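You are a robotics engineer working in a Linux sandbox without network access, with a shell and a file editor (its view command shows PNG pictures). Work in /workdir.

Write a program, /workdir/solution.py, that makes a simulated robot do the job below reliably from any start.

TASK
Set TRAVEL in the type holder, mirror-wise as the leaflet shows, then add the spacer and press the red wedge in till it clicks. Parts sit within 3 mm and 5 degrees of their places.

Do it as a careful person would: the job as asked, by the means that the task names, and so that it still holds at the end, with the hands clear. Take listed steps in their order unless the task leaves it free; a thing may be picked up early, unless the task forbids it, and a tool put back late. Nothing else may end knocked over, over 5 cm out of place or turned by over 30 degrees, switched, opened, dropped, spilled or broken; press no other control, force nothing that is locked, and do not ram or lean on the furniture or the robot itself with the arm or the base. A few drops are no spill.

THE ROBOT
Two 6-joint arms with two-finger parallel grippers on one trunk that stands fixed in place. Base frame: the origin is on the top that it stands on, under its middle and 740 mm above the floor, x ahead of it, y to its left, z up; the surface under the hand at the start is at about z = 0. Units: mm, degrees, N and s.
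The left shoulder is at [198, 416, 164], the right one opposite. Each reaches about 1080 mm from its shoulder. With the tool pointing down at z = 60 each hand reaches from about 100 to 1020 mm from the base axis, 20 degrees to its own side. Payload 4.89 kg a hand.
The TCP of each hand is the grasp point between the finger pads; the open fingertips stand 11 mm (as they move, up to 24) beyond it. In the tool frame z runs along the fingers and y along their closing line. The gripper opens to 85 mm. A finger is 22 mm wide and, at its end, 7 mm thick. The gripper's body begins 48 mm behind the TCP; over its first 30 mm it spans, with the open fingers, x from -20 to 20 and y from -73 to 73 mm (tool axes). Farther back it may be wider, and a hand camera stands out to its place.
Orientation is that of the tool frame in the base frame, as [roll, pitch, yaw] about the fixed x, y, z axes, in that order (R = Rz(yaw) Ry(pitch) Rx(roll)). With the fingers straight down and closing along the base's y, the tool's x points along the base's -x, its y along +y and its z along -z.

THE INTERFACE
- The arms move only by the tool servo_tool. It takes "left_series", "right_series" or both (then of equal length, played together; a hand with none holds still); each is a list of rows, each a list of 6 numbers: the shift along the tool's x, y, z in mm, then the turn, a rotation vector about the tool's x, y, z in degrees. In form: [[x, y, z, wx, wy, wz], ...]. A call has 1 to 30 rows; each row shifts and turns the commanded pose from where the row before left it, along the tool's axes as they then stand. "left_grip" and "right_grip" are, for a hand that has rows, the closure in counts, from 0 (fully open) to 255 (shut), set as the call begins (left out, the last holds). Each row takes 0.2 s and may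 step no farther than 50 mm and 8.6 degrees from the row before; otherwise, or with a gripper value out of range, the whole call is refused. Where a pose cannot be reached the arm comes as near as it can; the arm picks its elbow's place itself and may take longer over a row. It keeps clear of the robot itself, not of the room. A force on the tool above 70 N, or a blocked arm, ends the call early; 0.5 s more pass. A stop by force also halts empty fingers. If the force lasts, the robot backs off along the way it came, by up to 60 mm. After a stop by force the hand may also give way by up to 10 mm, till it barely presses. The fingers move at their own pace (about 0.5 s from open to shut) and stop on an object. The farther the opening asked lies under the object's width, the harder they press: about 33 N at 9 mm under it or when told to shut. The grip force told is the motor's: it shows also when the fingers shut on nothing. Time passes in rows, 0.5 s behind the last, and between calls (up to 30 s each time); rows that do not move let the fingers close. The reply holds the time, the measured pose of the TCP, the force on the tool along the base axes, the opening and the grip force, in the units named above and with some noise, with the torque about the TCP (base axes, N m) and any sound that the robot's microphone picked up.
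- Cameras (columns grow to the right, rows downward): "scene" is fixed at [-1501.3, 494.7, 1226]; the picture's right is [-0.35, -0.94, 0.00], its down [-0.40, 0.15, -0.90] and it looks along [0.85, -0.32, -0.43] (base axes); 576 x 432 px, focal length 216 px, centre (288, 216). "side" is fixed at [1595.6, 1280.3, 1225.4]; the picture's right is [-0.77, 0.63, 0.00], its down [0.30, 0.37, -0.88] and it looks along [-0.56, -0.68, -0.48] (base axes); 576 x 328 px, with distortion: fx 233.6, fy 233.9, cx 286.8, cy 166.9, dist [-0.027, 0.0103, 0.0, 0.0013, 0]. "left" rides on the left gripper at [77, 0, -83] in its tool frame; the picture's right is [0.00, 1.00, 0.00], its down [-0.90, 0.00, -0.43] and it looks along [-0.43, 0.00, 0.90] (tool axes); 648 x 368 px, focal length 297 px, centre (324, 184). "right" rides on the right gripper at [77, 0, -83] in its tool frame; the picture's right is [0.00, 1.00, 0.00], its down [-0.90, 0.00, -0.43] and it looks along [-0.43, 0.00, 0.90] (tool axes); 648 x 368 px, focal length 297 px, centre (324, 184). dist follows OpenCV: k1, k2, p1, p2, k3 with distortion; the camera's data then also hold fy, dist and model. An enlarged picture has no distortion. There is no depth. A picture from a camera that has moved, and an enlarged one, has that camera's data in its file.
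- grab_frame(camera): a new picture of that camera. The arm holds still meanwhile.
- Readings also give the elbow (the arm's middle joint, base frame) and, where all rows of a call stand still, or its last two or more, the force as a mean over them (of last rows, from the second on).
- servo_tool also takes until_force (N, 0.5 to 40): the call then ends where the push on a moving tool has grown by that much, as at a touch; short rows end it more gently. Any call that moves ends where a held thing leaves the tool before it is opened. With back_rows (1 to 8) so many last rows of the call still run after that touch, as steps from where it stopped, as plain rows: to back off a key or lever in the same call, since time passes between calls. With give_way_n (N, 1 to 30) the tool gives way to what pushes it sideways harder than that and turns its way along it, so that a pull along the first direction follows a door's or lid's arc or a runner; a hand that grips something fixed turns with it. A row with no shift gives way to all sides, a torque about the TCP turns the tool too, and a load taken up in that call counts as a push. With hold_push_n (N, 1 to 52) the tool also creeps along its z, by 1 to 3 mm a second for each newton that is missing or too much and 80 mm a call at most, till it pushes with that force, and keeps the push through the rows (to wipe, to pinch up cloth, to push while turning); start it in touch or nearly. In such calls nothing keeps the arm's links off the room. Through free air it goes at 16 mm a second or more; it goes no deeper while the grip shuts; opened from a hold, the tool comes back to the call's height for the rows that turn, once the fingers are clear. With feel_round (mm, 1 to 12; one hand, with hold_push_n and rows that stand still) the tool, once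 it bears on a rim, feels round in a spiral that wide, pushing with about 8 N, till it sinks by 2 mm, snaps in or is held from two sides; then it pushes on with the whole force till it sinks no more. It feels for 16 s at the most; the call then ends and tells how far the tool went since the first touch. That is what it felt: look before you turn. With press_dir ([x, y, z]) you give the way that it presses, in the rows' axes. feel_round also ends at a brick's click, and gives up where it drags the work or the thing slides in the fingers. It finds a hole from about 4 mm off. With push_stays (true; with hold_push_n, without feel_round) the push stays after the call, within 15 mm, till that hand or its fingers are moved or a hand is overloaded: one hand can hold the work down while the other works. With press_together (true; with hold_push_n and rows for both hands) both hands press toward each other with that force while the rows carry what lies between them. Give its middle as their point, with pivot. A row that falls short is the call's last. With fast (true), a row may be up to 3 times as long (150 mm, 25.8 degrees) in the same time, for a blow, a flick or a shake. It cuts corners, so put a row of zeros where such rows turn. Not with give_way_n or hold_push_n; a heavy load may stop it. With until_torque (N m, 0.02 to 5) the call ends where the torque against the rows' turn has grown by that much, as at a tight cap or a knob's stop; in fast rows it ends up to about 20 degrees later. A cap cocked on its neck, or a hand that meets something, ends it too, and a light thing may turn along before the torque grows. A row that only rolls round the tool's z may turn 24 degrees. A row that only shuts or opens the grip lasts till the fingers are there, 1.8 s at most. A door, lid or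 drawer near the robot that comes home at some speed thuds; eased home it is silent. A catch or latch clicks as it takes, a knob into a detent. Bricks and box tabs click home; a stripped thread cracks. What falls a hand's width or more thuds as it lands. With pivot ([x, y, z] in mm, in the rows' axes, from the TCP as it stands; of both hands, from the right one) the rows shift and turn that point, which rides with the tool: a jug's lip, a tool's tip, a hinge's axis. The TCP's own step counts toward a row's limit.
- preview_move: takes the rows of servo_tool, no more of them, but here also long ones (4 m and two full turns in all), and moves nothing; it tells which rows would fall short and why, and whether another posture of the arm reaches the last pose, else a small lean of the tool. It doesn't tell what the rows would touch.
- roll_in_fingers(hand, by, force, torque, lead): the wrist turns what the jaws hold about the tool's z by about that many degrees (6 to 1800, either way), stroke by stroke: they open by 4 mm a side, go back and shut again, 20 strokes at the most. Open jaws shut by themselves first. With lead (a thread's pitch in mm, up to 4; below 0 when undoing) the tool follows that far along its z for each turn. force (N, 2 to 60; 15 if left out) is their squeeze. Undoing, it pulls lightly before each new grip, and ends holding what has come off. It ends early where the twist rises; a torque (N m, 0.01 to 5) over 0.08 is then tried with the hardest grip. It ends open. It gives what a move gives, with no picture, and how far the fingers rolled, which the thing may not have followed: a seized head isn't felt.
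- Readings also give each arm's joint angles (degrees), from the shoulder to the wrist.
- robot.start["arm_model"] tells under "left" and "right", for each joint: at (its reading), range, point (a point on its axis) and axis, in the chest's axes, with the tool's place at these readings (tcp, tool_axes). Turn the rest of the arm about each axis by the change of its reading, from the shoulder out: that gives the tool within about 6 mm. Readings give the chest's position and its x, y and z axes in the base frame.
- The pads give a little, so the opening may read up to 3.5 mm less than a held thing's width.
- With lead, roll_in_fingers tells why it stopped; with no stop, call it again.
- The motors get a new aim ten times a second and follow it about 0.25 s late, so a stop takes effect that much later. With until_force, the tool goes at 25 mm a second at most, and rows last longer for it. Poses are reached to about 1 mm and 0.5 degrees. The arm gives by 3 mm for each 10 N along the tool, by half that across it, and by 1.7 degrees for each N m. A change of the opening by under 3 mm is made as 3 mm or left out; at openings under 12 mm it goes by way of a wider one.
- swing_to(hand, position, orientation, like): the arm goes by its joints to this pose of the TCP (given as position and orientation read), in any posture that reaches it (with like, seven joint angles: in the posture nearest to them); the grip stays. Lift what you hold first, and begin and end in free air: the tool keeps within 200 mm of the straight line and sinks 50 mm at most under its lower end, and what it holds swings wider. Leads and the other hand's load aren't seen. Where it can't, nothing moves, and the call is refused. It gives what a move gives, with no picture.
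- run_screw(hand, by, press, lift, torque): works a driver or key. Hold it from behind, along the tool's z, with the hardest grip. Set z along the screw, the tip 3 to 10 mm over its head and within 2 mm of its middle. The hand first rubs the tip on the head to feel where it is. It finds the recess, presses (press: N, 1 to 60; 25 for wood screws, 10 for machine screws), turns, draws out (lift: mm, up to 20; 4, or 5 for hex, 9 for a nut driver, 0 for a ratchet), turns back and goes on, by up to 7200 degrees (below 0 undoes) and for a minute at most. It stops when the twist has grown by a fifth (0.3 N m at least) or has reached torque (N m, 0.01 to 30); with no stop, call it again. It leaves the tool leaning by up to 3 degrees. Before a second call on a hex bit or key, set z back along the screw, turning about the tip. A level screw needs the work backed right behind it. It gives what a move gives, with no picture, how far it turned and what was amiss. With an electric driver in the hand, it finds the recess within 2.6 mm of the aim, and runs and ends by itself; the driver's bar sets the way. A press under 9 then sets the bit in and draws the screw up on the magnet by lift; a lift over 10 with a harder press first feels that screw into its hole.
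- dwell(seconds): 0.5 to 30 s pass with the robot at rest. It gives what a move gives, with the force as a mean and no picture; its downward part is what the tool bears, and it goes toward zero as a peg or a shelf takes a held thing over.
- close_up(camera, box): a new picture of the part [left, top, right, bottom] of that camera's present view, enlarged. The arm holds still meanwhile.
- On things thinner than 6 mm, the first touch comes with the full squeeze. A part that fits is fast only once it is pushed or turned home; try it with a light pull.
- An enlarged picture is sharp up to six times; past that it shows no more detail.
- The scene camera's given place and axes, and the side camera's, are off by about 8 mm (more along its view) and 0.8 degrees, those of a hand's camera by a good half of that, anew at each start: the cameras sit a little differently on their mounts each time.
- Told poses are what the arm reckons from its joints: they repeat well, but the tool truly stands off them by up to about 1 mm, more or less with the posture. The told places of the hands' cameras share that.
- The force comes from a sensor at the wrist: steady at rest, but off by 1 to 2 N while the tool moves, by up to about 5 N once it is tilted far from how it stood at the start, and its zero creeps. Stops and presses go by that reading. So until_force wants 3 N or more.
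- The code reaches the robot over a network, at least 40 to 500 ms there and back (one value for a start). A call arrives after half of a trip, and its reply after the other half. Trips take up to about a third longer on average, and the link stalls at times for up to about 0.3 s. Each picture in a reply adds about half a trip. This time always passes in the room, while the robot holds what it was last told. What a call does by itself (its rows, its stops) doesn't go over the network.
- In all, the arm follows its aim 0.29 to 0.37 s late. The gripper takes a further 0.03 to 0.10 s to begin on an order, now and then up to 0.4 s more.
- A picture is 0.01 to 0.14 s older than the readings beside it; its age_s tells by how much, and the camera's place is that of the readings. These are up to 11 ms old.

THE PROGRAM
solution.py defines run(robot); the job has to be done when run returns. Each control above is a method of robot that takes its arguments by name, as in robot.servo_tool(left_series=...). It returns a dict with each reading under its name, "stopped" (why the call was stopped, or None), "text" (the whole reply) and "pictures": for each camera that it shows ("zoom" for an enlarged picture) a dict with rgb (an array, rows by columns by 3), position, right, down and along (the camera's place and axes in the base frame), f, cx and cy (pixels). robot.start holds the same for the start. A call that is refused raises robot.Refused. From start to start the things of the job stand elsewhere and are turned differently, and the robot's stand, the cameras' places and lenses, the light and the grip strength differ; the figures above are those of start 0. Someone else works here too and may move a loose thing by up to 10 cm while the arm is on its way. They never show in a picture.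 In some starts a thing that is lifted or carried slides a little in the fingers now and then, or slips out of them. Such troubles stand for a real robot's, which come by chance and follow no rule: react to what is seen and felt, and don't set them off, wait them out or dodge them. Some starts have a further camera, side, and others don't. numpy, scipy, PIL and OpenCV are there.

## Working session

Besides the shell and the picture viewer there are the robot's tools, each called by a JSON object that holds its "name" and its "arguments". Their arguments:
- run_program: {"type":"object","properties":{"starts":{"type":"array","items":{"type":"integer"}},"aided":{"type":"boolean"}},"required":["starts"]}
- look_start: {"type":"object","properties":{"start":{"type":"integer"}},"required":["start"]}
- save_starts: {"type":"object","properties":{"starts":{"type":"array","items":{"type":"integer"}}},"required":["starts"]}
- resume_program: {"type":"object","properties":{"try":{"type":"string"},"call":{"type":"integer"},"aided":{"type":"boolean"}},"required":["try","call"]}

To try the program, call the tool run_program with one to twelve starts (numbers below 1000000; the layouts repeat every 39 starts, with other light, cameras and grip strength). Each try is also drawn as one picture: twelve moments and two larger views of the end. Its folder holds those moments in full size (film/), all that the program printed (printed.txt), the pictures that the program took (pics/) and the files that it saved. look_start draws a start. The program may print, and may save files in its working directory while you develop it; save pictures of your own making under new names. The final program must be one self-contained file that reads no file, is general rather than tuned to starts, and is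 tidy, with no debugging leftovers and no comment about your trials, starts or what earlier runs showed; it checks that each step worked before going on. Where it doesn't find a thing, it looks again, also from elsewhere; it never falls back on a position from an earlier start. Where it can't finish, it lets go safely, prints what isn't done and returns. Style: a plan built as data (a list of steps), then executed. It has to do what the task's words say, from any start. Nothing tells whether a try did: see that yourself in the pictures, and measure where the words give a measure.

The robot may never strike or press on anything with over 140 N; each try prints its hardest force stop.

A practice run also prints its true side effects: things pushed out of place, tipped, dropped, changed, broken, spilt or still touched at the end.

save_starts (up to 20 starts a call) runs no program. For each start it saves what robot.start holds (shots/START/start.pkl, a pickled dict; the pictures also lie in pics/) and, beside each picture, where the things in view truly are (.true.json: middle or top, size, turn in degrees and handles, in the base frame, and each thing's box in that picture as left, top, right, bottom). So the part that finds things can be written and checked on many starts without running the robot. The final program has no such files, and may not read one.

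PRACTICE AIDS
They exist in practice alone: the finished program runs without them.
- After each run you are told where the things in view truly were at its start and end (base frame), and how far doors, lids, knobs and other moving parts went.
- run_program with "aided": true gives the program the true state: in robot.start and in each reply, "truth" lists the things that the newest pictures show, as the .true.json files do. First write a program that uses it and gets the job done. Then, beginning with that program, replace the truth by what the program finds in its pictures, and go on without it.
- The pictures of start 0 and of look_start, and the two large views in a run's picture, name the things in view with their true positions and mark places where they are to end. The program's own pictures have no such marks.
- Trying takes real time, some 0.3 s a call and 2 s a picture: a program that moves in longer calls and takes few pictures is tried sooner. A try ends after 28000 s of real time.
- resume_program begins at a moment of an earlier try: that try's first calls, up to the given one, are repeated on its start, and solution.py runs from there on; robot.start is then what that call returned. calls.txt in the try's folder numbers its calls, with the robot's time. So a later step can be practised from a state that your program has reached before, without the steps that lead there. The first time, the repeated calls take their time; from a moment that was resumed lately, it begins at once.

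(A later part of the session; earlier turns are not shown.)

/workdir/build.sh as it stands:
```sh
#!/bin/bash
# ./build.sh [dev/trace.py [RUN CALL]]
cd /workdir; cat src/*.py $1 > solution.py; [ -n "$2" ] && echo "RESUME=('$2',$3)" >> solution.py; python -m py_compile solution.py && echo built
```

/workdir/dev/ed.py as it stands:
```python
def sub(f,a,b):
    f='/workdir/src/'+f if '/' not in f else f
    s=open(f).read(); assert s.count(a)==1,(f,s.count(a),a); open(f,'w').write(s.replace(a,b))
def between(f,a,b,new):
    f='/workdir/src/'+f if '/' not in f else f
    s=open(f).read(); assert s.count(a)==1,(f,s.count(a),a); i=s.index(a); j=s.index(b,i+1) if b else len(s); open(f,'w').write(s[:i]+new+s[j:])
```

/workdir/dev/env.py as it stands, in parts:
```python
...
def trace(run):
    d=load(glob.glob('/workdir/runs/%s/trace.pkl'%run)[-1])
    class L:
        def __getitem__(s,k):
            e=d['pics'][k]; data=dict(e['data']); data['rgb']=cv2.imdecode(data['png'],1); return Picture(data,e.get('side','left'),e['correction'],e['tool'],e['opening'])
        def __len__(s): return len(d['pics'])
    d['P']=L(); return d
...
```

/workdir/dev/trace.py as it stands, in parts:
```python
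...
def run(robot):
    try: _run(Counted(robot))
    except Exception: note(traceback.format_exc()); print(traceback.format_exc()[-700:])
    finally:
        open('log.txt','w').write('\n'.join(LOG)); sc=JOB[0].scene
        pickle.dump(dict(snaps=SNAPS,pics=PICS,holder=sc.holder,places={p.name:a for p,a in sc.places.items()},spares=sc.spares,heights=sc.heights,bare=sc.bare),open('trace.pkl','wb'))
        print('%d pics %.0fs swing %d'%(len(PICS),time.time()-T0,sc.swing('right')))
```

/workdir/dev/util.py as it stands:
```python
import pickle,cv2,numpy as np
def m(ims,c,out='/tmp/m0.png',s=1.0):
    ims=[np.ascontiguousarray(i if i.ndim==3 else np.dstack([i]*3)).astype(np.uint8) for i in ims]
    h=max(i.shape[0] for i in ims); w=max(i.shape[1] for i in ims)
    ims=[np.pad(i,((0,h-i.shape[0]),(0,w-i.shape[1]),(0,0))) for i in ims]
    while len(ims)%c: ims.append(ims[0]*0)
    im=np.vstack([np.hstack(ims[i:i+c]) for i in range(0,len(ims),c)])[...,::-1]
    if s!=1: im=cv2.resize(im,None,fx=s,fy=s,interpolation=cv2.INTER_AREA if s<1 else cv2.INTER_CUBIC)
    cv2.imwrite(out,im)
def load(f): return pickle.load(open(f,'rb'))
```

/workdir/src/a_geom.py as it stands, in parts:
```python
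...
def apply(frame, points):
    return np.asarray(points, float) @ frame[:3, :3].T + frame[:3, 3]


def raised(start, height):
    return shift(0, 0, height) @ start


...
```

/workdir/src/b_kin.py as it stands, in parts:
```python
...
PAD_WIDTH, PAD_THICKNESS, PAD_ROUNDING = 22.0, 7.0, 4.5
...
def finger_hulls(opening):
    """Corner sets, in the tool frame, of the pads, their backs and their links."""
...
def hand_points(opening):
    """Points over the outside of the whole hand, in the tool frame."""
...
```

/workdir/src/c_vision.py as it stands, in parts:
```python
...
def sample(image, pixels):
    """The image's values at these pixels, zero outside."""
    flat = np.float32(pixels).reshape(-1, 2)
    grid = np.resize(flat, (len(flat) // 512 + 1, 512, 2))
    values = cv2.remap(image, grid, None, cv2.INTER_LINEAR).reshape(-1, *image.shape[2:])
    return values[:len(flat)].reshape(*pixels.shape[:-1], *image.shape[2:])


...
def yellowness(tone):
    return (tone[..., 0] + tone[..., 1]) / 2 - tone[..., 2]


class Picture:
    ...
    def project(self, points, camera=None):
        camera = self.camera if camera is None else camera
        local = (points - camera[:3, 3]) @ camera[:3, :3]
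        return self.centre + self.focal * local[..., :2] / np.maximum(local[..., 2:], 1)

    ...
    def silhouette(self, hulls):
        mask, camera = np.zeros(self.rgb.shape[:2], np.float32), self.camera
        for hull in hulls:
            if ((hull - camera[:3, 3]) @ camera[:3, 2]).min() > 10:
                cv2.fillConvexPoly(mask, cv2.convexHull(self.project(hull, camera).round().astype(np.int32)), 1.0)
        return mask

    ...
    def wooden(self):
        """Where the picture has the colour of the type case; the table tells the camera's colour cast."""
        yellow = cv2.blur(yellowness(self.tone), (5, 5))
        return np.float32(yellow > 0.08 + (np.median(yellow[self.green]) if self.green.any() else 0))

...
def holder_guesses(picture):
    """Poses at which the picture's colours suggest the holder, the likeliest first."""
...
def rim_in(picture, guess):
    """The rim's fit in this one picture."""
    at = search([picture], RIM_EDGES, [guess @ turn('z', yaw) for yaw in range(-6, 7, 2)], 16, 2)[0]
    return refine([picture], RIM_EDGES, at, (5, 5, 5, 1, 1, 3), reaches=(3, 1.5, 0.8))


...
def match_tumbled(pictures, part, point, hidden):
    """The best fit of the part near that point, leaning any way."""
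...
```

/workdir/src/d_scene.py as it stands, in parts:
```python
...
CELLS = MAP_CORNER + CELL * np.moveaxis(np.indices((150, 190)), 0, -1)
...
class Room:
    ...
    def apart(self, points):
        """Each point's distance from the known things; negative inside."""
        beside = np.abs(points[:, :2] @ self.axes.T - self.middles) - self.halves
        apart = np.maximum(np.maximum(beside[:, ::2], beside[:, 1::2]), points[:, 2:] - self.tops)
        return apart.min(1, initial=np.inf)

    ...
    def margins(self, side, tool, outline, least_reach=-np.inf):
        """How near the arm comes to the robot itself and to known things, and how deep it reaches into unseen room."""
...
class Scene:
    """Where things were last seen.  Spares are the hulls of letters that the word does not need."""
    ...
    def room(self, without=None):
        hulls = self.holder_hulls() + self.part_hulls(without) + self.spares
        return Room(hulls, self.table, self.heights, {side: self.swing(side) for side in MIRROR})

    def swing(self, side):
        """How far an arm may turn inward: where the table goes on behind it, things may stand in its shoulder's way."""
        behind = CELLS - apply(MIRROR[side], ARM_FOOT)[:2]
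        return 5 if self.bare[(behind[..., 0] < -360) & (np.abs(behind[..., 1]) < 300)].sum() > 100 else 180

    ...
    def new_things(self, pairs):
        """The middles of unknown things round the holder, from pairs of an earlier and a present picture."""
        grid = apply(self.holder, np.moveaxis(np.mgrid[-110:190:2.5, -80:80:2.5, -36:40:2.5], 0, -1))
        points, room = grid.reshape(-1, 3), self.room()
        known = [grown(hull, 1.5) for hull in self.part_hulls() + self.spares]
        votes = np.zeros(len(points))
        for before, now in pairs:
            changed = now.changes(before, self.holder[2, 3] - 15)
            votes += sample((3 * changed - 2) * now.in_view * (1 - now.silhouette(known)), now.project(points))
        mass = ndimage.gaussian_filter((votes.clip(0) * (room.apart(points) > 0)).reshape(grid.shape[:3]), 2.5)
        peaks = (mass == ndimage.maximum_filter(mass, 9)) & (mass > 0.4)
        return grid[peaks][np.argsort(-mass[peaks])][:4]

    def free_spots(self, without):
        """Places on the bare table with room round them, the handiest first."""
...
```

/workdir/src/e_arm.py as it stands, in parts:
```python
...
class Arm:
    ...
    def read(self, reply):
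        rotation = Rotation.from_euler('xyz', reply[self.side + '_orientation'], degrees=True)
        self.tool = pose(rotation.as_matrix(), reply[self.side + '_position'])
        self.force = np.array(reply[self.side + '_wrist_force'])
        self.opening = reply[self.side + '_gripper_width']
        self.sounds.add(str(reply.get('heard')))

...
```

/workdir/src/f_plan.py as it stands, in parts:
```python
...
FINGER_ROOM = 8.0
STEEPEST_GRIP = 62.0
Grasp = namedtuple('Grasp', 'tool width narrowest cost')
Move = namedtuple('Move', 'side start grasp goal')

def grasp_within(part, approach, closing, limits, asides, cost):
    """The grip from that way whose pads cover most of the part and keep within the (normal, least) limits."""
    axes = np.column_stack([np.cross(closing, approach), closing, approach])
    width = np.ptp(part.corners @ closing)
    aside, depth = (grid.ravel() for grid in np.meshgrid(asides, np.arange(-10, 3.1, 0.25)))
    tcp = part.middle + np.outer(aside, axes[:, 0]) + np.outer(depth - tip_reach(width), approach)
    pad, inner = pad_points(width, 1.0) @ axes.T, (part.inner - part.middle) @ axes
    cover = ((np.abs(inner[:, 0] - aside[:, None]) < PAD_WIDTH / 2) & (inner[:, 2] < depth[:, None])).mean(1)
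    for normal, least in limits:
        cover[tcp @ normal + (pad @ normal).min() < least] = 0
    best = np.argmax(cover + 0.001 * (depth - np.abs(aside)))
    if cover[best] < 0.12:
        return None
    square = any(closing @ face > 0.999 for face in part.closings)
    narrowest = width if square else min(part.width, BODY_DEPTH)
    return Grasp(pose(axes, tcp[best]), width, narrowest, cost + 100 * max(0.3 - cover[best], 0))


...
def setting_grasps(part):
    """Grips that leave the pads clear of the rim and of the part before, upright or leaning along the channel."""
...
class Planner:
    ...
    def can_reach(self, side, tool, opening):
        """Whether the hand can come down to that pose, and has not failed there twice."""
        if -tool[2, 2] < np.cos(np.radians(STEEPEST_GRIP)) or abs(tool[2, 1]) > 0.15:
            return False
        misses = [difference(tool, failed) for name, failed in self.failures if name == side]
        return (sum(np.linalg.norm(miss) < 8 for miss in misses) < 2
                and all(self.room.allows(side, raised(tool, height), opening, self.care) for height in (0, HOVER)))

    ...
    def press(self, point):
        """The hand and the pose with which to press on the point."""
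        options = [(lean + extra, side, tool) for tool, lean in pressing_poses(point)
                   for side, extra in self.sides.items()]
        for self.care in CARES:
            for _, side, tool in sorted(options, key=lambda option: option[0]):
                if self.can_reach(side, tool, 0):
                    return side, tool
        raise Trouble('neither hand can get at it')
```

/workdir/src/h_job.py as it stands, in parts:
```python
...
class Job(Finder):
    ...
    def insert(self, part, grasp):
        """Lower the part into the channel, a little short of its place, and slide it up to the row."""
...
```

View /workdir/runs/034_start9/film.png

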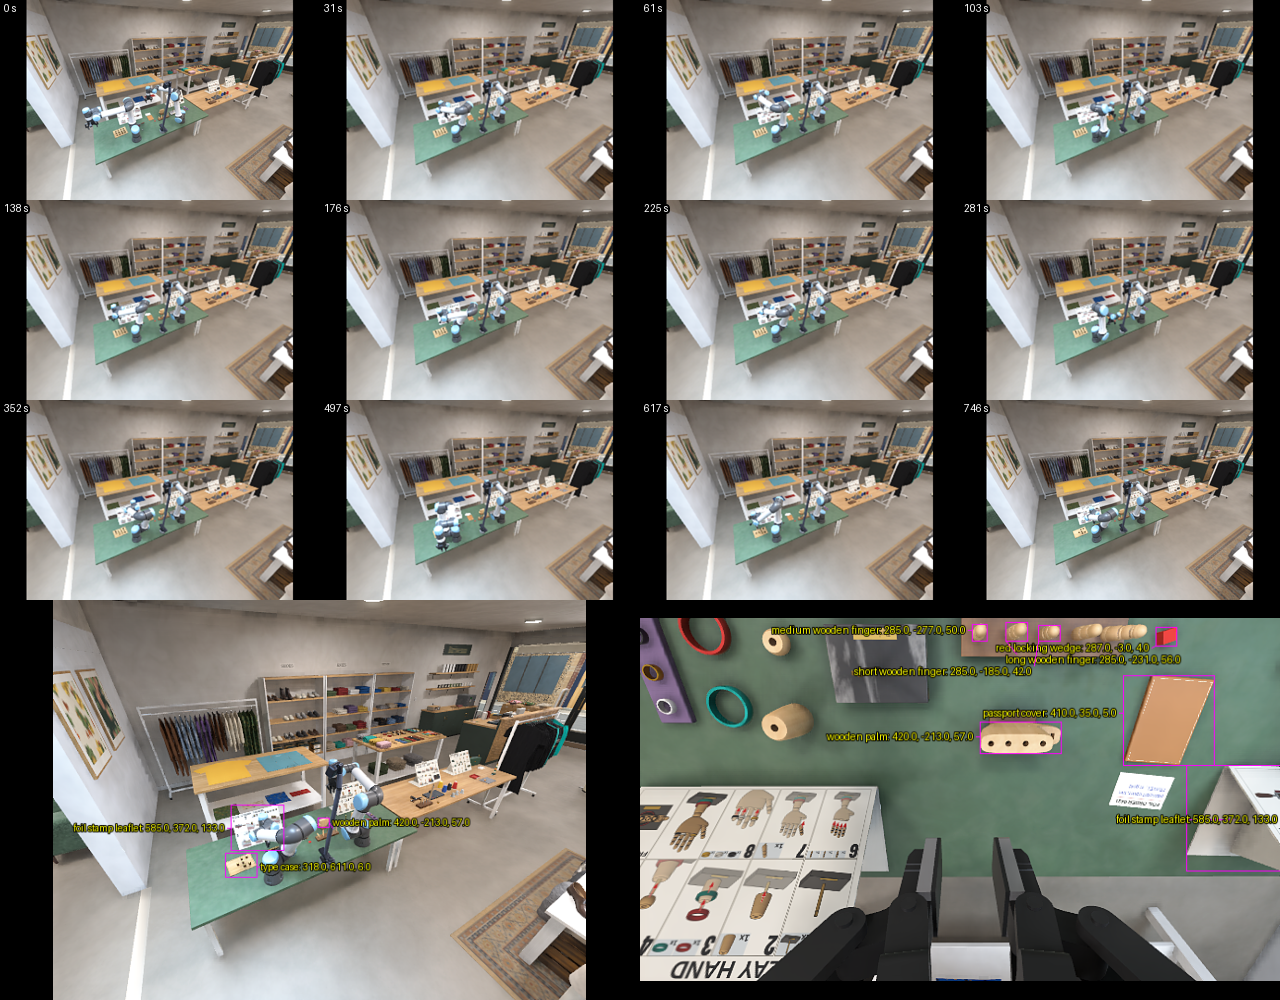

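```bash
cd /workdir; cp -r src /tmp/src_034; grep -n "tone\b\|in_view\|past_robot\|wooden\|silhouette" src/*.py | cut -c1-170; cat dev/ed.py; cat dev/env.py; rm -rf runs/00* runs/01* ; du -sh runs; ls runs | sed 's/_start.*//' | uniq -c
```

```text
src/c_vision.py:15:def greenness(tone):
src/c_vision.py:16:    return tone[..., 1] - (tone[..., 0] + tone[..., 2]) / 2
src/c_vision.py:19:def redness(tone):
src/c_vision.py:20:    return tone[..., 0] - tone[..., 1]
src/c_vision.py:23:def yellowness(tone):
src/c_vision.py:24:    return (tone[..., 0] + tone[..., 1]) / 2 - tone[..., 2]
src/c_vision.py:32:        self.tone = np.log(self.rgb + np.float32(25))
src/c_vision.py:36:        self.in_view = 1 - self.silhouette(apply(tool, hull) for hull in finger_hulls(opening))
src/c_vision.py:37:        self.in_view[:2] = self.in_view[-2:] = self.in_view[:, :2] = self.in_view[:, -2:] = 0
src/c_vision.py:60:        return sample(self.in_view, self.project(points)) > 0.9
src/c_vision.py:62:    def silhouette(self, hulls):
src/c_vision.py:70:    def past_robot(self):
src/c_vision.py:75:        rays = np.dstack([(self.pixels() - self.centre) / self.focal, np.ones_like(self.in_view)])
src/c_vision.py:76:        return self.in_view * (rays / np.linalg.norm(rays, axis=2, keepdims=True) @ balls.T < tangents).all(2)
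src/c_vision.py:80:        return cv2.blur(greenness(self.tone), (3, 3)) > TABLE_GREEN
src/c_vision.py:83:    def wooden(self):
src/c_vision.py:85:        yellow = cv2.blur(yellowness(self.tone), (5, 5))
src/c_vision.py:89:        return np.dstack(np.indices(self.in_view.shape)[::-1])
src/c_vision.py:93:        then = sample(cv2.blur(before.tone, (3, 3)), before.project(self.on_level(self.pixels(), height)))
src/c_vision.py:94:        now = cv2.blur(self.tone, (3, 3))
src/c_vision.py:116:        shown = np.flatnonzero(facing & (length > 0.3 * length.max()) & (sample(self.in_view, pixels) > 0.9))
src/c_vision.py:145:                    yield sample(self.tone, pixels), np.linalg.norm(slopes, axis=1) > 0.05
src/c_vision.py:208:    ground = np.clip(sample(greenness(picture.tone), pixels), -0.35, 0.12)
src/c_vision.py:290:def coloured_like(part, tone, ground):
src/c_vision.py:293:        return (redness(tone) > 0.42) & (yellowness(tone) < 0.8 * redness(tone))
src/c_vision.py:295:        unlike = np.hypot(greenness(tone - ground), yellowness(tone - ground)) > 0.07
src/c_vision.py:296:        return unlike & (np.abs(greenness(tone)) < 0.07) & (redness(tone) < 0.06) & (yellowness(tone) < 0.06)
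src/c_vision.py:297:    return (yellowness(tone) > np.maximum(yellowness(ground), 0.08) + 0.04) & (redness(tone) < 0.55 * yellowness(tone))
src/c_vision.py:306:                   for image in (picture.rgb, picture.in_view * (1 - picture.silhouette(covered))))
src/c_vision.py:307:    tone, ground = (np.log(image + np.float32(25))
src/c_vision.py:309:    alike = free * coloured_like(part, tone, ground)
src/c_vision.py:310:    bare = np.maximum(1 - free, (greenness(tone) > TABLE_GREEN - 0.02) | (yellowness(tone) > 0.07))
src/c_vision.py:324:    tone = np.median(np.vstack([tones for tones, _ in faces]), axis=0)
src/c_vision.py:325:    looks = 'wedge' if greenness(tone) < -0.12 else 'letter' if yellowness(tone) > 0.23 else 'spacer'
src/d_scene.py:113:            case = cv2.dilate(picture.wooden, None) * picture.silhouette(self.case)
src/d_scene.py:114:            through = (picture.green + case + picture.silhouette(known) > 0) * picture.past_robot
src/d_scene.py:117:            self.bare |= sample(picture.green * picture.past_robot, pixels[:, :, 0]) > 0.5
src/d_scene.py:129:            votes += sample((3 * changed - 2) * now.in_view * (1 - now.silhouette(known)), now.project(points))
src/g_look.py:157:                   if sample(wide.wooden, wide.project(grown(point[None], 19))).mean() > 0.58]
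def sub(f,a,b):
    f='/workdir/src/'+f if '/' not in f else f
    s=open(f).read(); assert s.count(a)==1,(f,s.count(a),a); open(f,'w').write(s.replace(a,b))
def between(f,a,b,new):
    f='/workdir/src/'+f if '/' not in f else f
    s=open(f).read(); assert s.count(a)==1,(f,s.count(a),a); i=s.index(a); j=s.index(b,i+1) if b else len(s); open(f,'w').write(s[:i]+new+s[j:])
import pickle,glob,time,sys,os
sys.path.insert(0,'/workdir/dev')
from util import m, load
for f in sorted(glob.glob('/workdir/src/*.py')): exec(compile(open(f).read(),f,'exec'))
np.set_printoptions(suppress=True,linewidth=170,precision=2)
def draw(pic,edges,at,im=None,col=(255,255,0)):
    im=pic.rgb.copy() if im is None else im
    sh,px,n=pic.edge_view(edges,at)
    for p in px: cv2.circle(im,tuple((p*8).round().astype(int)),7,col,-1,cv2.LINE_AA,3)
    return im
def yaw_of(T): return np.degrees(np.arctan2(T[1,0],T[0,0]))
def g1(start):
    d=load(sorted(glob.glob('/workdir/runs/*_start%d/g1.pkl'%start))[-1])
    d['pics']=[(e['tag'],Picture(e['data'],'left',d['correction'],e['tool'],e['opening'])) for e in d['log']]
    return d
G1=[1,24,3,10,23,27,13,19,35,7]
def trace(run):
    d=load(glob.glob('/workdir/runs/%s/trace.pkl'%run)[-1])
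    class L:
        def __getitem__(s,k):
            e=d['pics'][k]; data=dict(e['data']); data['rgb']=cv2.imdecode(data['png'],1); return Picture(data,e.get('side','left'),e['correction'],e['tool'],e['opening'])
        def __len__(s): return len(d['pics'])
    d['P']=L(); return d
def E(pos,eul): return pose(Rotation.from_euler('xyz',eul,degrees=True).as_matrix(),pos)
PS=make_parts(); PN={p.name:p for p in PS}

def reach_margin(side,tool): return Room([],0,np.full(CELLS.shape[:2],-300.),dict(left=180,right=180)).margins(side,tool,hand_points(25)).reach
7.4G	runs
      8 020
      1 021
      4 022
      2 023
      6 024
      8 025
      1 026
      1 027
      6 028
      6 029
      8 030
     12 031
      1 032
     12 033
      8 034
```

```bash
cd /workdir; cat > /tmp/e.py <<'EOF'
import sys; sys.path.insert(0,'dev')
from ed import *
f='c_vision.py'
sub(f,'''def greenness(tone):''','''def toned(rgb):
    """The colours on a scale where more light shifts all three alike."""
    return np.log(rgb + np.float32(25))


def greenness(tone):''')
sub(f,"        self.tone = np.log(self.rgb + np.float32(25))\n","")
sub(f,"self.in_view = 1 - self.silhouette(apply(tool, hull) for hull in finger_hulls(opening))","self.in_view = np.uint8(1 - self.silhouette(apply(tool, hull) for hull in finger_hulls(opening)))")
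sub(f,"sample(self.in_view, self.project(points)) > 0.9","sample(self.in_view, self.project(points)) > 0")
sub(f,"(sample(self.in_view, pixels) > 0.9))","(sample(self.in_view, pixels) > 0))")
sub(f,"        return self.in_view * (rays / np.linalg.norm(rays, axis=2, keepdims=True) @ balls.T < tangents).all(2)",
"""        rays /= np.linalg.norm(rays, axis=2, keepdims=True)
        return self.in_view * np.all([rays @ ball < tangent for ball, tangent in zip(balls, tangents)], axis=0)""")
sub(f,"greenness(self.tone), (3, 3))","greenness(toned(self.rgb)), (3, 3))")
sub(f,"yellowness(self.tone), (5, 5))","yellowness(toned(self.rgb)), (5, 5))")
sub(f,"return np.float32(yellow > 0.08","return np.uint8(yellow > 0.08")
sub(f,"cv2.blur(before.tone, (3, 3))","cv2.blur(toned(before.rgb), (3, 3))")
sub(f,"cv2.blur(self.tone, (3, 3))","cv2.blur(toned(self.rgb), (3, 3))")
sub(f,"yield sample(self.tone, pixels),","yield toned(sample(self.rgb, pixels)),")
sub(f,"greenness(picture.tone)","greenness(toned(picture.rgb))")
sub(f,"""    tone, ground = (np.log(image + np.float32(25))
                    for image in (cv2.GaussianBlur(small, (0, 0), 0.7), cv2.medianBlur(small, int(25 * scale) * 2 + 1)))
""","""    tone, ground = toned(cv2.GaussianBlur(small, (0, 0), 0.7)), toned(cv2.medianBlur(small, int(25 * scale) * 2 + 1))
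""")
sub('/workdir/dev/trace.py',"print('%d pics %.0fs swing %d'%(len(PICS),time.time()-T0,sc.swing('right')))","import resource; print('%d pics %.0fs cpu %.0f rss %d'%(len(PICS),time.time()-T0,time.process_time(),resource.getrusage(0).ru_maxrss/1024))")
EOF
python /tmp/e.py
cat > /tmp/t.py <<'EOF'
import sys; sys.path.insert(0,'/workdir/dev')
import resource
rss=lambda: resource.getrusage(0).ru_maxrss//1024
exec(open('/workdir/dev/env.py').read())
print('base',rss())
import tracemalloc
d=trace('034_start2'); print('loaded',rss())
s=pickle.loads(d['snaps'][sorted(d['snaps'])[-1]])
sc=Scene(); sc.holder,sc.spares,sc.case=s['holder'],s['spares'],s['case']; sc.places={PN[k]:v for k,v in s['places'].items()}
sc.pictures=[d['P'][n] for n in s['pictures']]; print(len(sc.pictures),rss())
def peak(name,f):
    tracemalloc.start(); t=time.time(); r=f(); print(name,'%.1fs'%(time.time()-t),[x//2**20 for x in tracemalloc.get_traced_memory()],rss()); tracemalloc.stop(); return r
peak('chart',sc.chart); print(np.abs(sc.heights-s['heights']).mean())
peak('chart',sc.chart)
peak('guess',lambda:list(holder_guesses(sc.pictures[2])))
peak('rim',lambda:rim_in(sc.pictures[2],sc.holder))
peak('new',lambda:sc.new_things([(sc.pictures[5],sc.pictures[5])]))
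peak('tumbled',lambda:match_tumbled([sc.pictures[5]],PN['wedge'],sc.holder[:3,3],sc.room().hides))
peak('spots',lambda:sc.free_spots(PN['T']))
peak('grasps',lambda:setting_grasps(PN['T']))
EOF
python /tmp/t.py
```

```text
base 95
loaded 152
52 204
chart 2.6s [35, 96] 328
1.7336842105263157
chart 1.1s [0, 61] 328
guess 0.5s [0, 25] 328
rim 0.0s [1, 16] 328
new 0.2s [0, 200] 480
tumbled 5.3s [3, 39] 480
spots 0.0s [0, 22] 480
grasps 0.8s [0, 161] 480
```

```bash
cd /workdir; cat > /tmp/e.py <<'EOF'
import sys; sys.path.insert(0,'dev')
from ed import *
sub('f_plan.py','''    aside, depth = (grid.ravel() for grid in np.meshgrid(asides, np.arange(-10, 3.1, 0.25)))
''','''    depths = np.arange(-10, 3.1, 0.25)
    aside, depth = (grid.ravel() for grid in np.meshgrid(asides, depths))
''')
sub('f_plan.py','''    cover = ((np.abs(inner[:, 0] - aside[:, None]) < PAD_WIDTH / 2) & (inner[:, 2] < depth[:, None])).mean(1)
''','''    beside_pad = np.abs(np.subtract.outer(inner[:, 0], asides)) < PAD_WIDTH / 2
    cover = (np.float32(inner[:, 2] < depths[:, None]) @ beside_pad).ravel() / len(inner)
''')
sub('d_scene.py','''        mass = ndimage.gaussian_filter((votes.clip(0) * (room.apart(points) > 0)).reshape(grid.shape[:3]), 2.5)
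''','''        free = np.array([room.apart(layer.reshape(-1, 3)) > 0 for layer in grid])
        mass = ndimage.gaussian_filter((votes.clip(0) * free.ravel()).reshape(grid.shape[:3]), 2.5)
''')
EOF
python /tmp/e.py; python /tmp/t.py
cat > /tmp/t2.py <<'EOF'
import glob,numpy as np
def load(d):
    g={}
    for f in sorted(glob.glob(d+'/*.py')): exec(open(f).read(),g)
    return g
a,b=load('/tmp/src_034'),load('/workdir/src')
for pa,pb in zip(a['make_parts'](),b['make_parts']()):
    ga,gb=a['setting_grasps'](pa),b['setting_grasps'](pb)
    print(pa.name,len(ga),len(gb),max(np.abs(x.tool-y.tool).max() for x,y in zip(ga,gb)))
EOF
python /tmp/t2.py
```

```text
base 95
loaded 153
52 204
chart 2.6s [35, 96] 329
1.7336842105263157
chart 1.2s [0, 61] 329
guess 0.5s [0, 25] 329
rim 0.0s [1, 16] 329
new 0.1s [0, 35] 329
tumbled 5.2s [3, 39] 329
spots 0.0s [0, 22] 329
grasps 0.0s [0, 3] 329
T 18 18 0.0
R 18 18 0.0
A 18 18 0.0
V 18 18 0.0
E 18 18 0.0
L 18 18 0.0
spacer 12 12 0.0
wedge 18 18 0.0
```

```bash
cd /workdir; cat > /tmp/e.py <<'EOF'
import sys; sys.path.insert(0,'dev')
from ed import *
between('d_scene.py','''        points = np.stack([np.dstack([CELLS, np.full(CELLS.shape[:2], self.table + z)])''','''        self.heights = self.table + np.where''','''        layers = [np.dstack([CELLS, np.full(CELLS.shape[:2], self.table + z)]) for z in levels]
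        empty = np.zeros((len(levels), *CELLS.shape[:2]), bool)
        empty[-1] = True
        for picture in self.pictures:
            case = cv2.dilate(picture.wooden, None) * picture.silhouette(self.case)
            through = (picture.green + case + picture.silhouette(known) > 0) * picture.past_robot
            through = cv2.erode(through, np.ones((5, 5)))
            empty |= [sample(through, picture.project(layer)) > 0 for layer in layers]
            self.bare |= sample(picture.green * picture.past_robot, picture.project(layers[0])) > 0
        tall = ndimage.maximum_filter(levels[empty.argmax(0)], 3)
''')
EOF
python /tmp/e.py; python /tmp/t.py; for s in 2 4 6 8 37; do echo == $s; cat runs/034_start$s/printed.txt; done; cat dev/tr.sh dev/lg.sh
```

```text
base 95
loaded 152
52 204
chart 2.5s [35, 81] 293
1.7336842105263157
chart 0.9s [0, 17] 293
guess 0.6s [0, 25] 293
rim 0.0s [1, 16] 293
new 0.1s [0, 35] 293
tumbled 5.1s [3, 39] 306
spots 0.0s [0, 22] 306
grasps 0.0s [0, 3] 306
== 2
forced V [302. 468.  95.]
set the V: dropped
forced E [320. 312. 110.]
set the E: dropped
forced L [320. 329. 100.]
set the L: dropped
TRAVEL is set and the wedge has clicked in.
164 pics 707s swing 180
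== 4
forced R [320. 263. 100.]
set the R: dropped
forced A [454. 597.  93.]
set the A: dropped
forced A [444. 480.  95.]
set the A: dropped
set the A: it has shifted
forced A [416. 489.  84.]
set the A: dropped
set the A: stopped in row 6 (left hand): the held thing left the tool; the commanded pose is now the measured one
set the wedge: it is no longer where it was
TRAVEL is set and the wedge has clicked in.
194 pics 1046s swing 180
== 6
forced T [284. 655.  92.]
set the T: dropped
forced R [333. 523.  92.]
set the R: dropped
forced A [359. 391.  98.]
set the A: dropped
forced A [207. 240.  88.]
set the A: dropped
TRAVEL is set and the wedge has clicked in.
173 pics 802s swing 180
== 8
forced V [422. 330.  92.]
set the V: dropped
set the L: stopped in row 6 (left hand): the held thing left the tool; the commanded pose is now the measured one
forced spacer [289. 192.  99.]
set the spacer: dropped
set the spacer: it did not stay as it was put
set the spacer: stopped in row 4 (left hand): the held thing left the tool; the commanded pose is now the measured one
set the spacer: not in place: E, L
forced spacer [110. 150. 150.]
set the spacer: dropped
TRAVEL is set and the wedge has clicked in.
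269 pics 1106s swing 5
== 37
forced T [219. 396.  98.]
set the T: dropped
forced T [235. 383. 146.]
set the T: dropped
set the T: it is no longer where it was
set the T: the arm fell short of its aim
forced R [325. 268. 143.]
set the R: dropped
forced R [220. 413. 100.]
set the R: dropped
set the R: it has shifted
set the R: it has shifted
set the R: the arm cannot get there
set the spacer: it has shifted
press the wedge in till it clicks: the arm fell short of its aim
TRAVEL is set and the wedge has clicked in.
234 pics 1289s swing 180
#!/bin/bash
# dev/tr.sh RUN PATTERN before after : log round a trouble
for n in $(grep -n "TROUBLE.*$2" /workdir/runs/$1/log.txt | cut -d: -f1); do /workdir/dev/lg.sh $1 $((n-$3)) $((n+$4)); echo ----; done
#!/bin/bash
# compact log: dev/lg.sh RUN from to
sed -n "$2,$3p" /workdir/runs/$1/log.txt | grep -v "    pic \|  resight" | sed -e 's/stopped in row \([0-9]*\) ([a-z]* hand): /STOP /; s/; the commanded.*//; s/the force on the tool changed.*/touch/; s/ miss \[[^]]*\]//; s/open None //; s/{} //; s/until_force/uf/; s/  */ /g; s/\[ /[/g; s/\. / /g; s/\.\]/]/g' | cut -c1-190
```

```bash
cd /workdir; dev/tr.sh 034_start37 "fell short" 8 8;  dev/tr.sh 034_start37 "cannot get" 14 8
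```

```text
 579.4 next_move -> [right,[335.5 260.5 8.5][90 0 -150],G([0 17.1 28.1][180 45 90] w15 c45),[70 260 0][0 0 -120]]
 579.4 pick T [335.5 260.5 8.5][90 0 -150] G([0 17.1 28.1][180 45 90] w15 c45)
 580.8 send right 11 open 23.3 -> [321.6 284.6 75.7][179.6 -44.4 -60 ] F [0.9 -0.3 -4.5] w 22.0 
 581.3 confirms pic126 T Fit([335.6 261.7 8.5][90 0 -150.4] 0.92 44) leg 0.00 True 
 581.3 confirms pic126 T Fit([335.6 261.7 8.5][90 0 -150.4] 0.92 44) leg 0.00 True 
 581.9 send right 3 -> [321.5 286 75.6][179.7 -44.9 -60 ] F [0.8 -0.6 -4.8] w 22.0 
 581.9 TROUBLE set the T the arm fell short of its aim
 581.9 STEP recover call 283
 581.9 recover 
 582.5 send right 3 -> [321.4 286.1 109.8][179.7 -44.8 -60 ] F [0.8 -0.1 -4.7] w 22.0 
 582.5 STEP set the T call 284
 582.5 advance T
 582.8 next_move -> [right,[335.6 261.7 8.5][90 0 -150.4],G([0 19.8 22.5][180 -60 -90] w15 c60),[70 260 0][0 0 -90]]
 582.8 pick T [335.6 261.7 8.5][90 0 -150.4] G([0 19.8 22.5][180 -60 -90] w15 c60)
 585.5 send right 30 open 23.3 -> [324.4 281.4 77.7][179.8 29.8 119.2] F [0.5 -0.1 -3.6] w 22.0 
----
1281.0 send left 1 -> [219.4 496.4 73.9][179.9 -15 149.8] F [-5.4 -4.1 32 ] w 0.0 
1281.6 send left 1 -> [219.4 496.4 73.9][179.9 -15 149.8] F [-5.3 -3.9 32 ] w 0.0 
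1282.2 send left 1 -> [219.4 496.4 73.9][179.9 -15 149.8] F [-5.1 -3.9 31.9] w 0.0 
1282.8 send left 1 -> [219.6 496.7 73.8][179.9 -15 149.8] F [-5.2 -4 31.9] w 0.0 
1283.4 send left 1 -> [219.6 496.8 73.8][179.9 -15 149.8] F [-5.1 -4 31.8] w 0.0 
1284.0 send left 1 -> [219.6 496.8 73.8][179.9 -15 149.8] F [-5.4 -3.9 31.7] w 0.0 
1284.6 send left 1 -> [218.8 496.4 73.2][179.9 -15.1 149.8] F [-6.6 -4.4 30.6] w 0.0 {'snap'}
1285.5 send left 5 -> [218.8 495.7 132.6][179.8 -14.9 149.8] F [1.1 -0.2 -1 ] w 0.0 {'snap'}
1285.5 TROUBLE press the wedge in till it clicks the arm fell short of its aim
1285.5 STEP recover call 754
1285.5 recover 
1285.9 send left 1 -> [218.8 495.9 132.6][179.8 -14.9 149.8] F [1.4 -0.2 -1.1] w 0.0 {'snap'}
1285.9 STEP press the wedge in till it clicks call 755
1285.9 press wedge
1285.9 STEP check the locked holder call 755
1285.9 check_row 8
1287.1 send left 8 -> [250.4 424 229.9][-179.8 -25.7 150.2] F [0.9 0 -1.1] w 0.0 {'snap'}
----
 916.2 recover 
 916.9 send right 3 -> [324 279.8 110 ][-179.9 30.3 119.9] F [0.3 0.3 -3.2] w 23.2 
 916.9 STEP set the R call 472
 916.9 advance R
 917.2 next_move -> [right,[336 262.2 8.2][-90 0 29.6],G([0 -17.1 35.2][180 45 -90] w16 c58),[70 260 0][0 0 60]]
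 917.2 pick R [336 262.2 8.2][-90 0 29.6] G([0 -17.1 35.2][180 45 -90] w16 c58)
 919.9 send right 30 open 24.35 -> [320.2 291.3 80.4][-157.9 -38 -94 ] F [1.1 0.3 -3.9] w 23.2 
 920.4 send right 1 -> [320.4 292.4 81.1][-155.3 -35.3 -99.4] F [1 0.1 -4.2] w 23.2 
 921.0 send right 7 open 24.35 -> [319.7 292.2 110.5][-159.8 -38.4 -91.3] F [0.8 0.4 -4.6] w 23.2 
 921.4 send right 1 -> [320.6 292.8 109.8][-155.2 -35.8 -99.7] F [0.8 -0.1 -4.6] w 23.2 
 925.3 send right 22 open 24.35 -> [323 284.5 147.1][-177 -44.9 -64.5] F [0.7 0.1 -4.2] w 23.2 
 925.7 send right 1 -> [324.9 278.1 149.3][-175.8 -44.2 -66.9] F [0.8 0.6 -4.1] w 23.2 
 929.4 send right 21 open 24.35 -> [321.5 283.6 87.4][-179.7 -45 -60.8] F [0.4 0.4 -3.9] w 23.2 
 929.9 send right 2 -> [328.6 256.9 120.1][-179.6 -44.9 -60.8] F [0.7 0.5 -4.4] w 23.2 
 929.9 TROUBLE set the R the arm cannot get there
 929.9 STEP recover call 480
 929.9 recover 
 930.3 send right 1 -> [329.1 256.6 120.2][-179.7 -45 -60.8] F [0.5 0.6 -4.4] w 23.2 
 930.3 STEP set the R call 481
 930.3 advance R
 930.5 next_move -> [right,[336 262.2 8.2][-90 0 29.6],G([0 -19.9 22.5][180 -60 90] w16 c60),[70 260 0][0 0 90]]
 930.5 pick R [336 262.2 8.2][-90 0 29.6] G([0 -19.9 22.5][180 -60 90] w16 c60)
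 933.4 send right 30 open 24.35 -> [325 282 78.5][-179.7 29.8 119.8] F [0.4 -0.3 -2.4] w 23.2 
----
```

```bash
cd /workdir; dev/tr.sh 034_start8 "not in place" 50 30; dev/tr.sh 034_start37 "shifted" 7 1
```

```text
 629.0 send left 1 open 5.0 -> [160.4 229.6 25.5][-179.8 -45.1 90.3] F [0 0.5 3 ] w 16.8 
 630.5 send left 6 -> [159.3 230.2 75.7][179.6 -44.8 90.8] F [0 0.5 2.1] w 16.8 
 630.5 put_down spacer G([-19.6 0 29.6][180 45 180] w17 c48) [110 170 0.1][0 0 90]
 635.2 send left 30 -> [119 162.4 149.9][154.6 38.6 -127.3] F [-0.6 1.1 1.8] w 16.8 
 636.4 send left 4 -> [112.4 152.7 149.7][174.9 44.7 -97.7] F [-0.8 0.8 2.1] w 5.0 STOP the held thing left the tool
 636.4 TROUBLE set the spacer STOP the held thing left the tool
 636.4 STEP recover call 363
 636.4 recover 
 636.4 lose spacer [112.4 152.7 149.7] [159.73 259.83 6.09]
 637.0 send left 1 open 24.0 -> [112.4 152.8 149.6][174.8 44.7 -97.8] F [-0.9 0.9 1.9] w 23.8 {'thud'}
 637.5 send left 1 -> [112.4 152.8 149.6][174.8 44.7 -97.8] F [-0.9 1.1 1.9] w 23.8 {'thud'}
 637.5 STEP set the spacer call 365
 637.5 advance spacer
 637.5 check_row 6
 640.5 send left 30 -> [188.7 147.2 142.3][177.7 -19.7 119 ] F [-0.5 0 1.6] w 23.8 {'thud'}
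 642.9 send left 24 -> [263.5 155.9 134.4][179.9 0 -0.1] F [-0.6 0.4 -0.6] w 23.8 {'thud'}
 643.6 send left 1 open 85.0 -> [263.5 155.9 134.4][179.9 0 -0.1] F [-0.8 0.4 -0.5] w 85.1 {'thud'}
 644.2 confirms pic155 T Fit([219.6 120.9 26.1][0 0 -134.2] 0.91 69) leg 0.88 True [-0.98 0.36 -0.04 0 0 0.63]
 644.2 confirms pic155 R Fit([231.1 132.5 26.1][0 0 -134.8] 0.98 88) leg 0.91 True [-1.49 0.28 -0.04 0 0 0.1 ]
 644.3 confirms pic155 A Fit([243.2 144.3 26.1][0 0 -134.8] 0.95 82) leg 0.88 True [-1.81 0.59 -0.02 0 0 0.03]
 644.3 confirms pic155 V Fit([255 156.6 26.1][0 0 -134.9] 0.99 77) leg 0.93 True [-2.43 0.29 0.04 0 0 -0.01]
 644.3 confirms pic155 E Fit([268 169.4 26.1][0 0 -134.8] 0.99 91) leg 0.90 True [-5.34 0.49 0.02 0 0 0.11]
 644.3 confirms pic155 L Fit([278.4 179.7 26.1][0 0 -134.6] 0.67 31) leg 0.36 False [-5.36 0.54 0 0 0 0.23]
 646.6 send left 20 open 85.0 -> [254.2 258 202.8][179.7 15.8 89.9] F [0.3 -1 -1.4] w 85.1 {'thud'}
 647.2 confirms pic156 E Fit([267.6 170.1 26.1][0 0 -134.8] 0.91 80) leg 0.91 True [-5.56 -0.39 0.01 0 0 0.03]
 647.3 confirms pic156 L Fit([272 174.6 26.1][0 0 -134.7] 0.43 -14) leg 0.00 False [2.74 -0.35 0.01 0 0 0.15]
 650.1 send left 28 open 85.0 -> [151.4 155.5 203.5][180 16 180] F [-0.7 1.4 -0.5] w 85.1 {'thud'}
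 650.8 confirms pic157 E Fit([267.6 169.5 26.1][0 0 -134.8] 0.77 65) leg 0.92 True [-5.12 0.1 0.01 0 0 0.11]
 650.8 confirms pic157 L Fit([278.8 180.6 26.2][0 0 -134.9] 0.81 61) leg 0.92 True [-6.31 0.2 0.06 0 0 0.01]
 652.9 send left 17 open 85.0 -> [254.2 54 202 ][179.6 16.2 -90 ] F [-0.8 1 0.7] w 85.1 {'thud'}
 653.6 confirms pic158 E Fit([268 169.5 26.2][0 0 -134.9] 0.80 78) leg 0.89 True [-5.44 0.32 0.04 0 0 -0.07]
 653.6 confirms pic158 L Fit([279.2 180.7 26.2][0 0 -134.7] 0.87 74) leg 0.89 True [-6.65 0.38 0.05 0 0 0.17]
 653.6 lose E [254.11 156.05 37.11]
 653.6 lose L [254.11 156.05 37.11]
 653.6 TROUBLE set the spacer not in place: E, L
 653.6 STEP recover call 375
 653.6 recover 
 654.3 send left 1 -> [254.2 54 202.1][179.6 16.1 -90 ] F [-0.5 0.9 0.8] w 85.1 {'thud'}
 654.3 STEP set the E call 376
 654.3 advance E
 654.3 find E [[254.11 156.05 10.11]]
 657.2 send left 30 open 85.0 -> [290.1 114.5 200.2][178.9 -6.5 113.6] F [-0.4 0 0.8] w 85.1 {'thud'}
 659.4 send left 22 open 85.0 -> [306.8 155.7 197.9][-179.9 0 -0.1] F [-0.1 0.2 0.3] w 85.1 {'thud'}
 662.0 hints pic159 E -> [[0.30,[367.36 166.79 16.91]],[0.24,[125.73 -175.7 16.91]]]
 665.2 send left 30 open 85.0 -> [174.5 151 179.9][172 11 148.1] F [-0.6 1 -0.4] w 85.1 {'thud'}
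 666.2 send left 7 open 85.0 -> [151.8 155.8 175.7][-179.9 16 -180 ] F [-1 1.1 0 ] w 85.1 {'thud'}
 669.5 hints pic162 E -> [[0.16,[292.76 297.57 16.91]],[0.13,[353.5 178.91 16.91]]]
 672.5 send left 30 open 85.0 -> [246.3 151.1 140.8][179.7 -2.2 26.6] F [-0.9 0.2 0.7] w 85.1 {'thud'}
 673.4 send left 6 open 85.0 -> [264.3 154.1 134.1][-179.9 -0.2 0.1] F [-0.9 -0.3 0.8] w 85.1 {'thud'}
 676.1 send left 20 open 85.0 -> [254.8 255.8 202.8][180 16.2 90.2] F [0.5 -0.4 -1.5] w 85.1 {'thud'}
 679.5 send left 28 open 85.0 -> [152.1 153.4 202.9][-179.6 16.2 -179.9] F [-1.2 1 -0.2] w 85.1 {'thud'}
 682.3 send left 17 open 85.0 -> [255.5 52 201.6][179.7 15.9 -90 ] F [0 1.1 1.5] w 85.1 {'thud'}
 683.4 new_things [[pic4,pic165],[pic6,pic166],[pic8,pic167],[pic10,pic168]] -> [[109.31 88.53 1.11]
 [275.27 177.31 43.61]]
 683.4 inspect E [109.31 88.53 1.11]
----
 876.2 advance R
 881.9 next_move -> [right,[334 267.4 8.1][-29.9 90 0 ],G([-21.2 0 11 ][-0 90 0] w17 c0),[335.5 260.5 8.2][-120 90 0]]
 881.9 pick R [334 267.4 8.1][-29.9 90 0 ] G([-21.2 0 11 ][-0 90 0] w17 c0)
 886.1 send right 20 open 25.0 -> [343.6 273.5 79.3][-179.9 -0.1 -150.2] F [0.2 0 0.4] w 25.2 
 887.1 confirms pic183 R Fit([334.6 267.4 8.3][90 0 119.7] 0.94 70) leg 0.00 True 
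 887.1 TROUBLE set the R it has shifted
 887.1 STEP recover call 454
----
 911.7 next_move -> [right,[335.5 260.5 8.5][90 0 -150],G([0 19.9 22.5][180 -60 -90] w16 c60),[70 260 0][0 0 -90]]
 911.7 pick R [335.5 260.5 8.5][90 0 -150] G([0 19.9 22.5][180 -60 -90] w16 c60)
 914.7 send right 30 open 24.35 -> [325.7 279 78.2][-169 24.2 143.9] F [0.3 0.3 -2.6] w 23.2 
 915.5 send right 5 open 24.35 -> [324.1 279.8 78.2][-179.9 30.3 119.9] F [0.3 0.4 -3 ] w 23.2 
 916.2 confirms pic187 R Fit([336 262.2 8.2][-90 0 29.6] 0.86 89) leg 0.75 True 
 916.2 TROUBLE set the R it has shifted
 916.2 STEP recover call 471
----
1170.8 pick spacer [275.6 349.2 0.9][0 0 -131.3] G([-1.1 0 38.3][180 -20 180] w17 c27)
1173.9 send right 30 open 25.0 -> [248.1 420.5 300.5][164.2 25.6 -135.5] F [0.5 1.2 1.2] w 24.0 
1176.5 send right 30 open 25.0 -> [276.1 352.6 299.9][-177.2 -19.9 42.4] F [0.6 1.7 -0.2] w 24.0 
1177.3 send right 7 open 25.0 -> [277 349.8 89.5][179.9 -20 48.6] F [0.7 1.5 0.2] w 24.0 
1177.8 confirms pic218 spacer Fit([279.1 353.6 0.8][0 0 -120.6] 0.98 47) True 
1177.8 TROUBLE set the spacer it has shifted
1177.8 STEP recover call 662
----
```

```bash
cd /workdir; n=$(grep -n "STEP press" runs/034_start37/log.txt | head -1 | cut -d: -f1); dev/lg.sh 034_start37 $((n-14)) $((n+30)); for r in runs/033* runs/034*; do [ -f $r/log.txt ] && echo $r $(awk '/STEP press/{f=1} f&&/send/{print}' $r/log.txt | grep -B1 -m1 snap | head -1 | sed 's/.*send \([a-z]*\).*-> \(\[[^]]*\]\)\(\[[^]]*\]\).* F \(\[[^]]*\]\).*/\1 \2 \3 \4/'); done
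```

```text
1261.4 held pic230 wedge 0.95 [0.27 0.01 0.27 0 -0.19 -0 ]
1261.4 rim [0.06 -1.1 0 0 0 0.11]
1263.0 send left 8 {'uf': 5} -> [219.7 514.2 76.1][-179.9 -40 -90.4] F [-2.2 -0.7 -3.6] w 16.8 slot [-3.31 -1.14 13.22] 
1264.1 send left 6 {'uf': 4} -> [219.2 510.7 76.6][-179.9 -39.6 -90.3] F [-1.8 0.4 -3.8] w 16.8 slot [-0.07 -1.6 13.61] STOP touch
1265.1 send left 2 -> [219.3 511 76.4][-180 -40.2 -90.2] F [-1.7 0.5 -3.5] w 16.8 slot [0.02 -1.54 13.57] 
1266.3 send left 6 {'uf': 5} -> [219.7 511.2 72.7][-179.9 -40.3 -90.3] F [-0.4 -0.1 -4.3] w 16.8 slot [-0.12 -1.1 9.9 ] STOP touch
1267.2 send left 2 -> [219.9 510.9 77.6][-179.9 -39.6 -90.3] F [-2.5 -0.1 -3.3] w 16.8 slot [-0.27 -0.9 14.61] 
1268.3 send left 6 {'uf': 5} -> [220.1 511.4 64.5][-180 -39.3 -90.1] F [-2.1 0.1 -1.2] w 16.8 slot [-0.97 -0.72 1.42] STOP touch
1268.3 release wedge G([-16.1 -0 36.9][180 -40 0] w17 c52) [219.6 494.7 26 ][0 0 -90.1]
1268.9 send left 1 open 24.0 -> [219.5 511 64.2][-180 -39.3 -90.1] F [-1.9 -0.3 -2.8] w 23.6 slot [-0.56 -1.31 1.12] 
1269.4 send left 4 -> [219.6 510.6 114.2][-180 -39.2 -90.1] F [-2.5 -0.6 -3 ] w 23.6 
1269.9 confirms pic231 wedge Fit([219.2 495.4 26.1][0 0 -90.2] 1.00 40) True [-0.69 -1.63 0.04 0 0 0.01]
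1269.9 STEP press the wedge in till it clicks call 731
1269.9 press wedge
1272.8 send left 25 open 0 -> [217.5 496.2 122.9][-179.7 -15.1 150.1] F [1.3 0.4 -1.5] w 0.0 
1273.3 confirms pic232 wedge Fit([219.5 495.4 26.1][0 0 -90.2] 1.00 13) True [-0.66 -1.27 0.07 0 0 -0 ]
1273.9 send left 3 -> [218.4 496 80.9][179.9 -14.9 149.8] F [0.6 0.2 -0.7] w 0.0 
1274.4 send left 1 -> [218.4 496 80 ][179.8 -14.9 149.8] F [0.8 0.5 -0.7] w 0.0 
1274.8 send left 1 -> [218.4 496.1 77.9][179.8 -14.9 149.8] F [0.8 0 -0.6] w 0.0 
1275.2 send left 1 -> [218.7 496 76.8][179.8 -14.9 149.8] F [0.9 -0.2 -0.6] w 0.0 
1275.7 send left 1 -> [218.4 496.2 74.6][179.8 -14.9 149.8] F [0.9 -0.4 -1.2] w 0.0 
1276.1 send left 1 -> [218.6 496.3 74.5][179.8 -14.9 149.8] F [1.2 -0.4 1.5] w 0.0 
1276.7 send left 1 -> [219.1 496.1 74.4][179.8 -14.9 149.8] F [1.1 -0.6 4.2] w 0.0 
1277.3 send left 1 -> [219.4 496.2 74.2][179.8 -14.9 149.8] F [0.7 -0.3 10.1] w 0.0 
1278.0 send left 1 -> [219.4 496.2 74.2][179.7 -14.9 149.8] F [0 -0.7 13.3] w 0.0 
1278.6 send left 1 -> [219.4 496.2 74.1][179.8 -14.9 149.8] F [-1.1 -1 16.4] w 0.0 
1279.2 send left 1 -> [219.4 496.3 74 ][179.8 -14.9 149.8] F [-2.7 -2 22.6] w 0.0 
1279.8 send left 1 -> [219.4 496.3 74 ][179.8 -14.9 149.8] F [-3.7 -3.1 25.8] w 0.0 
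1280.4 send left 1 -> [219.4 496.4 73.9][179.9 -15 149.8] F [-4.7 -3.8 29 ] w 0.0 
1281.0 send left 1 -> [219.4 496.4 73.9][179.9 -15 149.8] F [-5.4 -4.1 32 ] w 0.0 
1281.6 send left 1 -> [219.4 496.4 73.9][179.9 -15 149.8] F [-5.3 -3.9 32 ] w 0.0 
1282.2 send left 1 -> [219.4 496.4 73.9][179.9 -15 149.8] F [-5.1 -3.9 31.9] w 0.0 
1282.8 send left 1 -> [219.6 496.7 73.8][179.9 -15 149.8] F [-5.2 -4 31.9] w 0.0 
1283.4 send left 1 -> [219.6 496.8 73.8][179.9 -15 149.8] F [-5.1 -4 31.8] w 0.0 
1284.0 send left 1 -> [219.6 496.8 73.8][179.9 -15 149.8] F [-5.4 -3.9 31.7] w 0.0 
1284.6 send left 1 -> [218.8 496.4 73.2][179.9 -15.1 149.8] F [-6.6 -4.4 30.6] w 0.0 {'snap'}
1285.5 send left 5 -> [218.8 495.7 132.6][179.8 -14.9 149.8] F [1.1 -0.2 -1 ] w 0.0 {'snap'}
1285.5 TROUBLE press the wedge in till it clicks the arm fell short of its aim
1285.5 STEP recover call 754
1285.5 recover 
1285.9 send left 1 -> [218.8 495.9 132.6][179.8 -14.9 149.8] F [1.4 -0.2 -1.1] w 0.0 {'snap'}
runs/033_start0 left [320. 445.5 72.6] [-179.8 0. -0.1] [-2.3 -0.3 10. ]
runs/033_start1
runs/033_start10 left [293.5 194. 72.4] [-179.8 0.1 0.1] [-3.3 2.3 15.1]
runs/033_start13 left [292.7 194.5 72.4] [-179.8 0. 0. ] [-5. 2.8 21.9]
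runs/033_start20 left [292.3 194.8 71.9] [179.8 0. -0.1] [-4.6 2.2 15.5]
runs/033_start3 right [319.7 395.5 71.8] [-179.7 0. -0.1] [-2.5 -1.9 23.1]
runs/033_start32 right [320.5 395.4 72.1] [-179.9 0. 0. ] [-2.5 -2.9 31.2]
runs/033_start34 right [271.3 444.8 72. ] [179.9 -0.4 90.1] [-0.8 -2.3 22. ]
runs/033_start36 right [319.6 395.9 72.3] [-179.7 -0.3 0.1] [-1.5 -1.4 20.6]
runs/033_start37
runs/033_start38 left [294.2 194.6 73. ] [-179.8 0. -0.2] [-5. 2.3 22.1]
runs/033_start7 right [319.3 398.8 72.3] [-179.4 -0.1 -0.1] [-3.1 0.2 22.5]
runs/034_start2 right [319.3 345.6 71.5] [-179.8 -0.1 0.3] [-2.1 -3.9 26.9]
runs/034_start37 left [219.6 496.8 73.8] [179.9 -15. 149.8] [-5.4 -3.9 31.7]
runs/034_start4 right [319.9 346.4 72.3] [-179.6 -0.1 -0.2] [-1.1 -4.9 23.7]
runs/034_start6 right [319.2 395.9 71. ] [180. -0.4 0. ] [-1. -1.9 23. ]
runs/034_start8 left [292.9 195.1 72.3] [-179.8 0.2 -0.2] [-6.3 2.8 24.4]
```

```bash
cd /workdir; cat > /tmp/e.py <<'EOF'
import sys; sys.path.insert(0,'dev')
from ed import *
sub('f_plan.py','''        """The hand and the pose with which to press on the point."""''','''        """The hand and the pose with which to press on the point.  The arm gives, so its aim has to go deeper."""''')
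sub('f_plan.py','''                if self.can_reach(side, tool, 0):
''','''                deepest = self.room.margins(side, raised(tool, -PRESS_DEPTH), hand_points(0))
                if deepest.reach >= self.care.reach and self.can_reach(side, tool, 0):
''')
sub('f_plan.py','''STEEPEST_GRIP = 62.0
''','''STEEPEST_GRIP = 62.0
PRESS_DEPTH = 20.0
''')
EOF
python /tmp/e.py; ./build.sh dev/trace.py; (while true; do free -m | awk '/Mem/{print strftime("%T"),$3}'; sleep 10; done > /tmp/mem.log 2>&1 &)
```

```text
built
```

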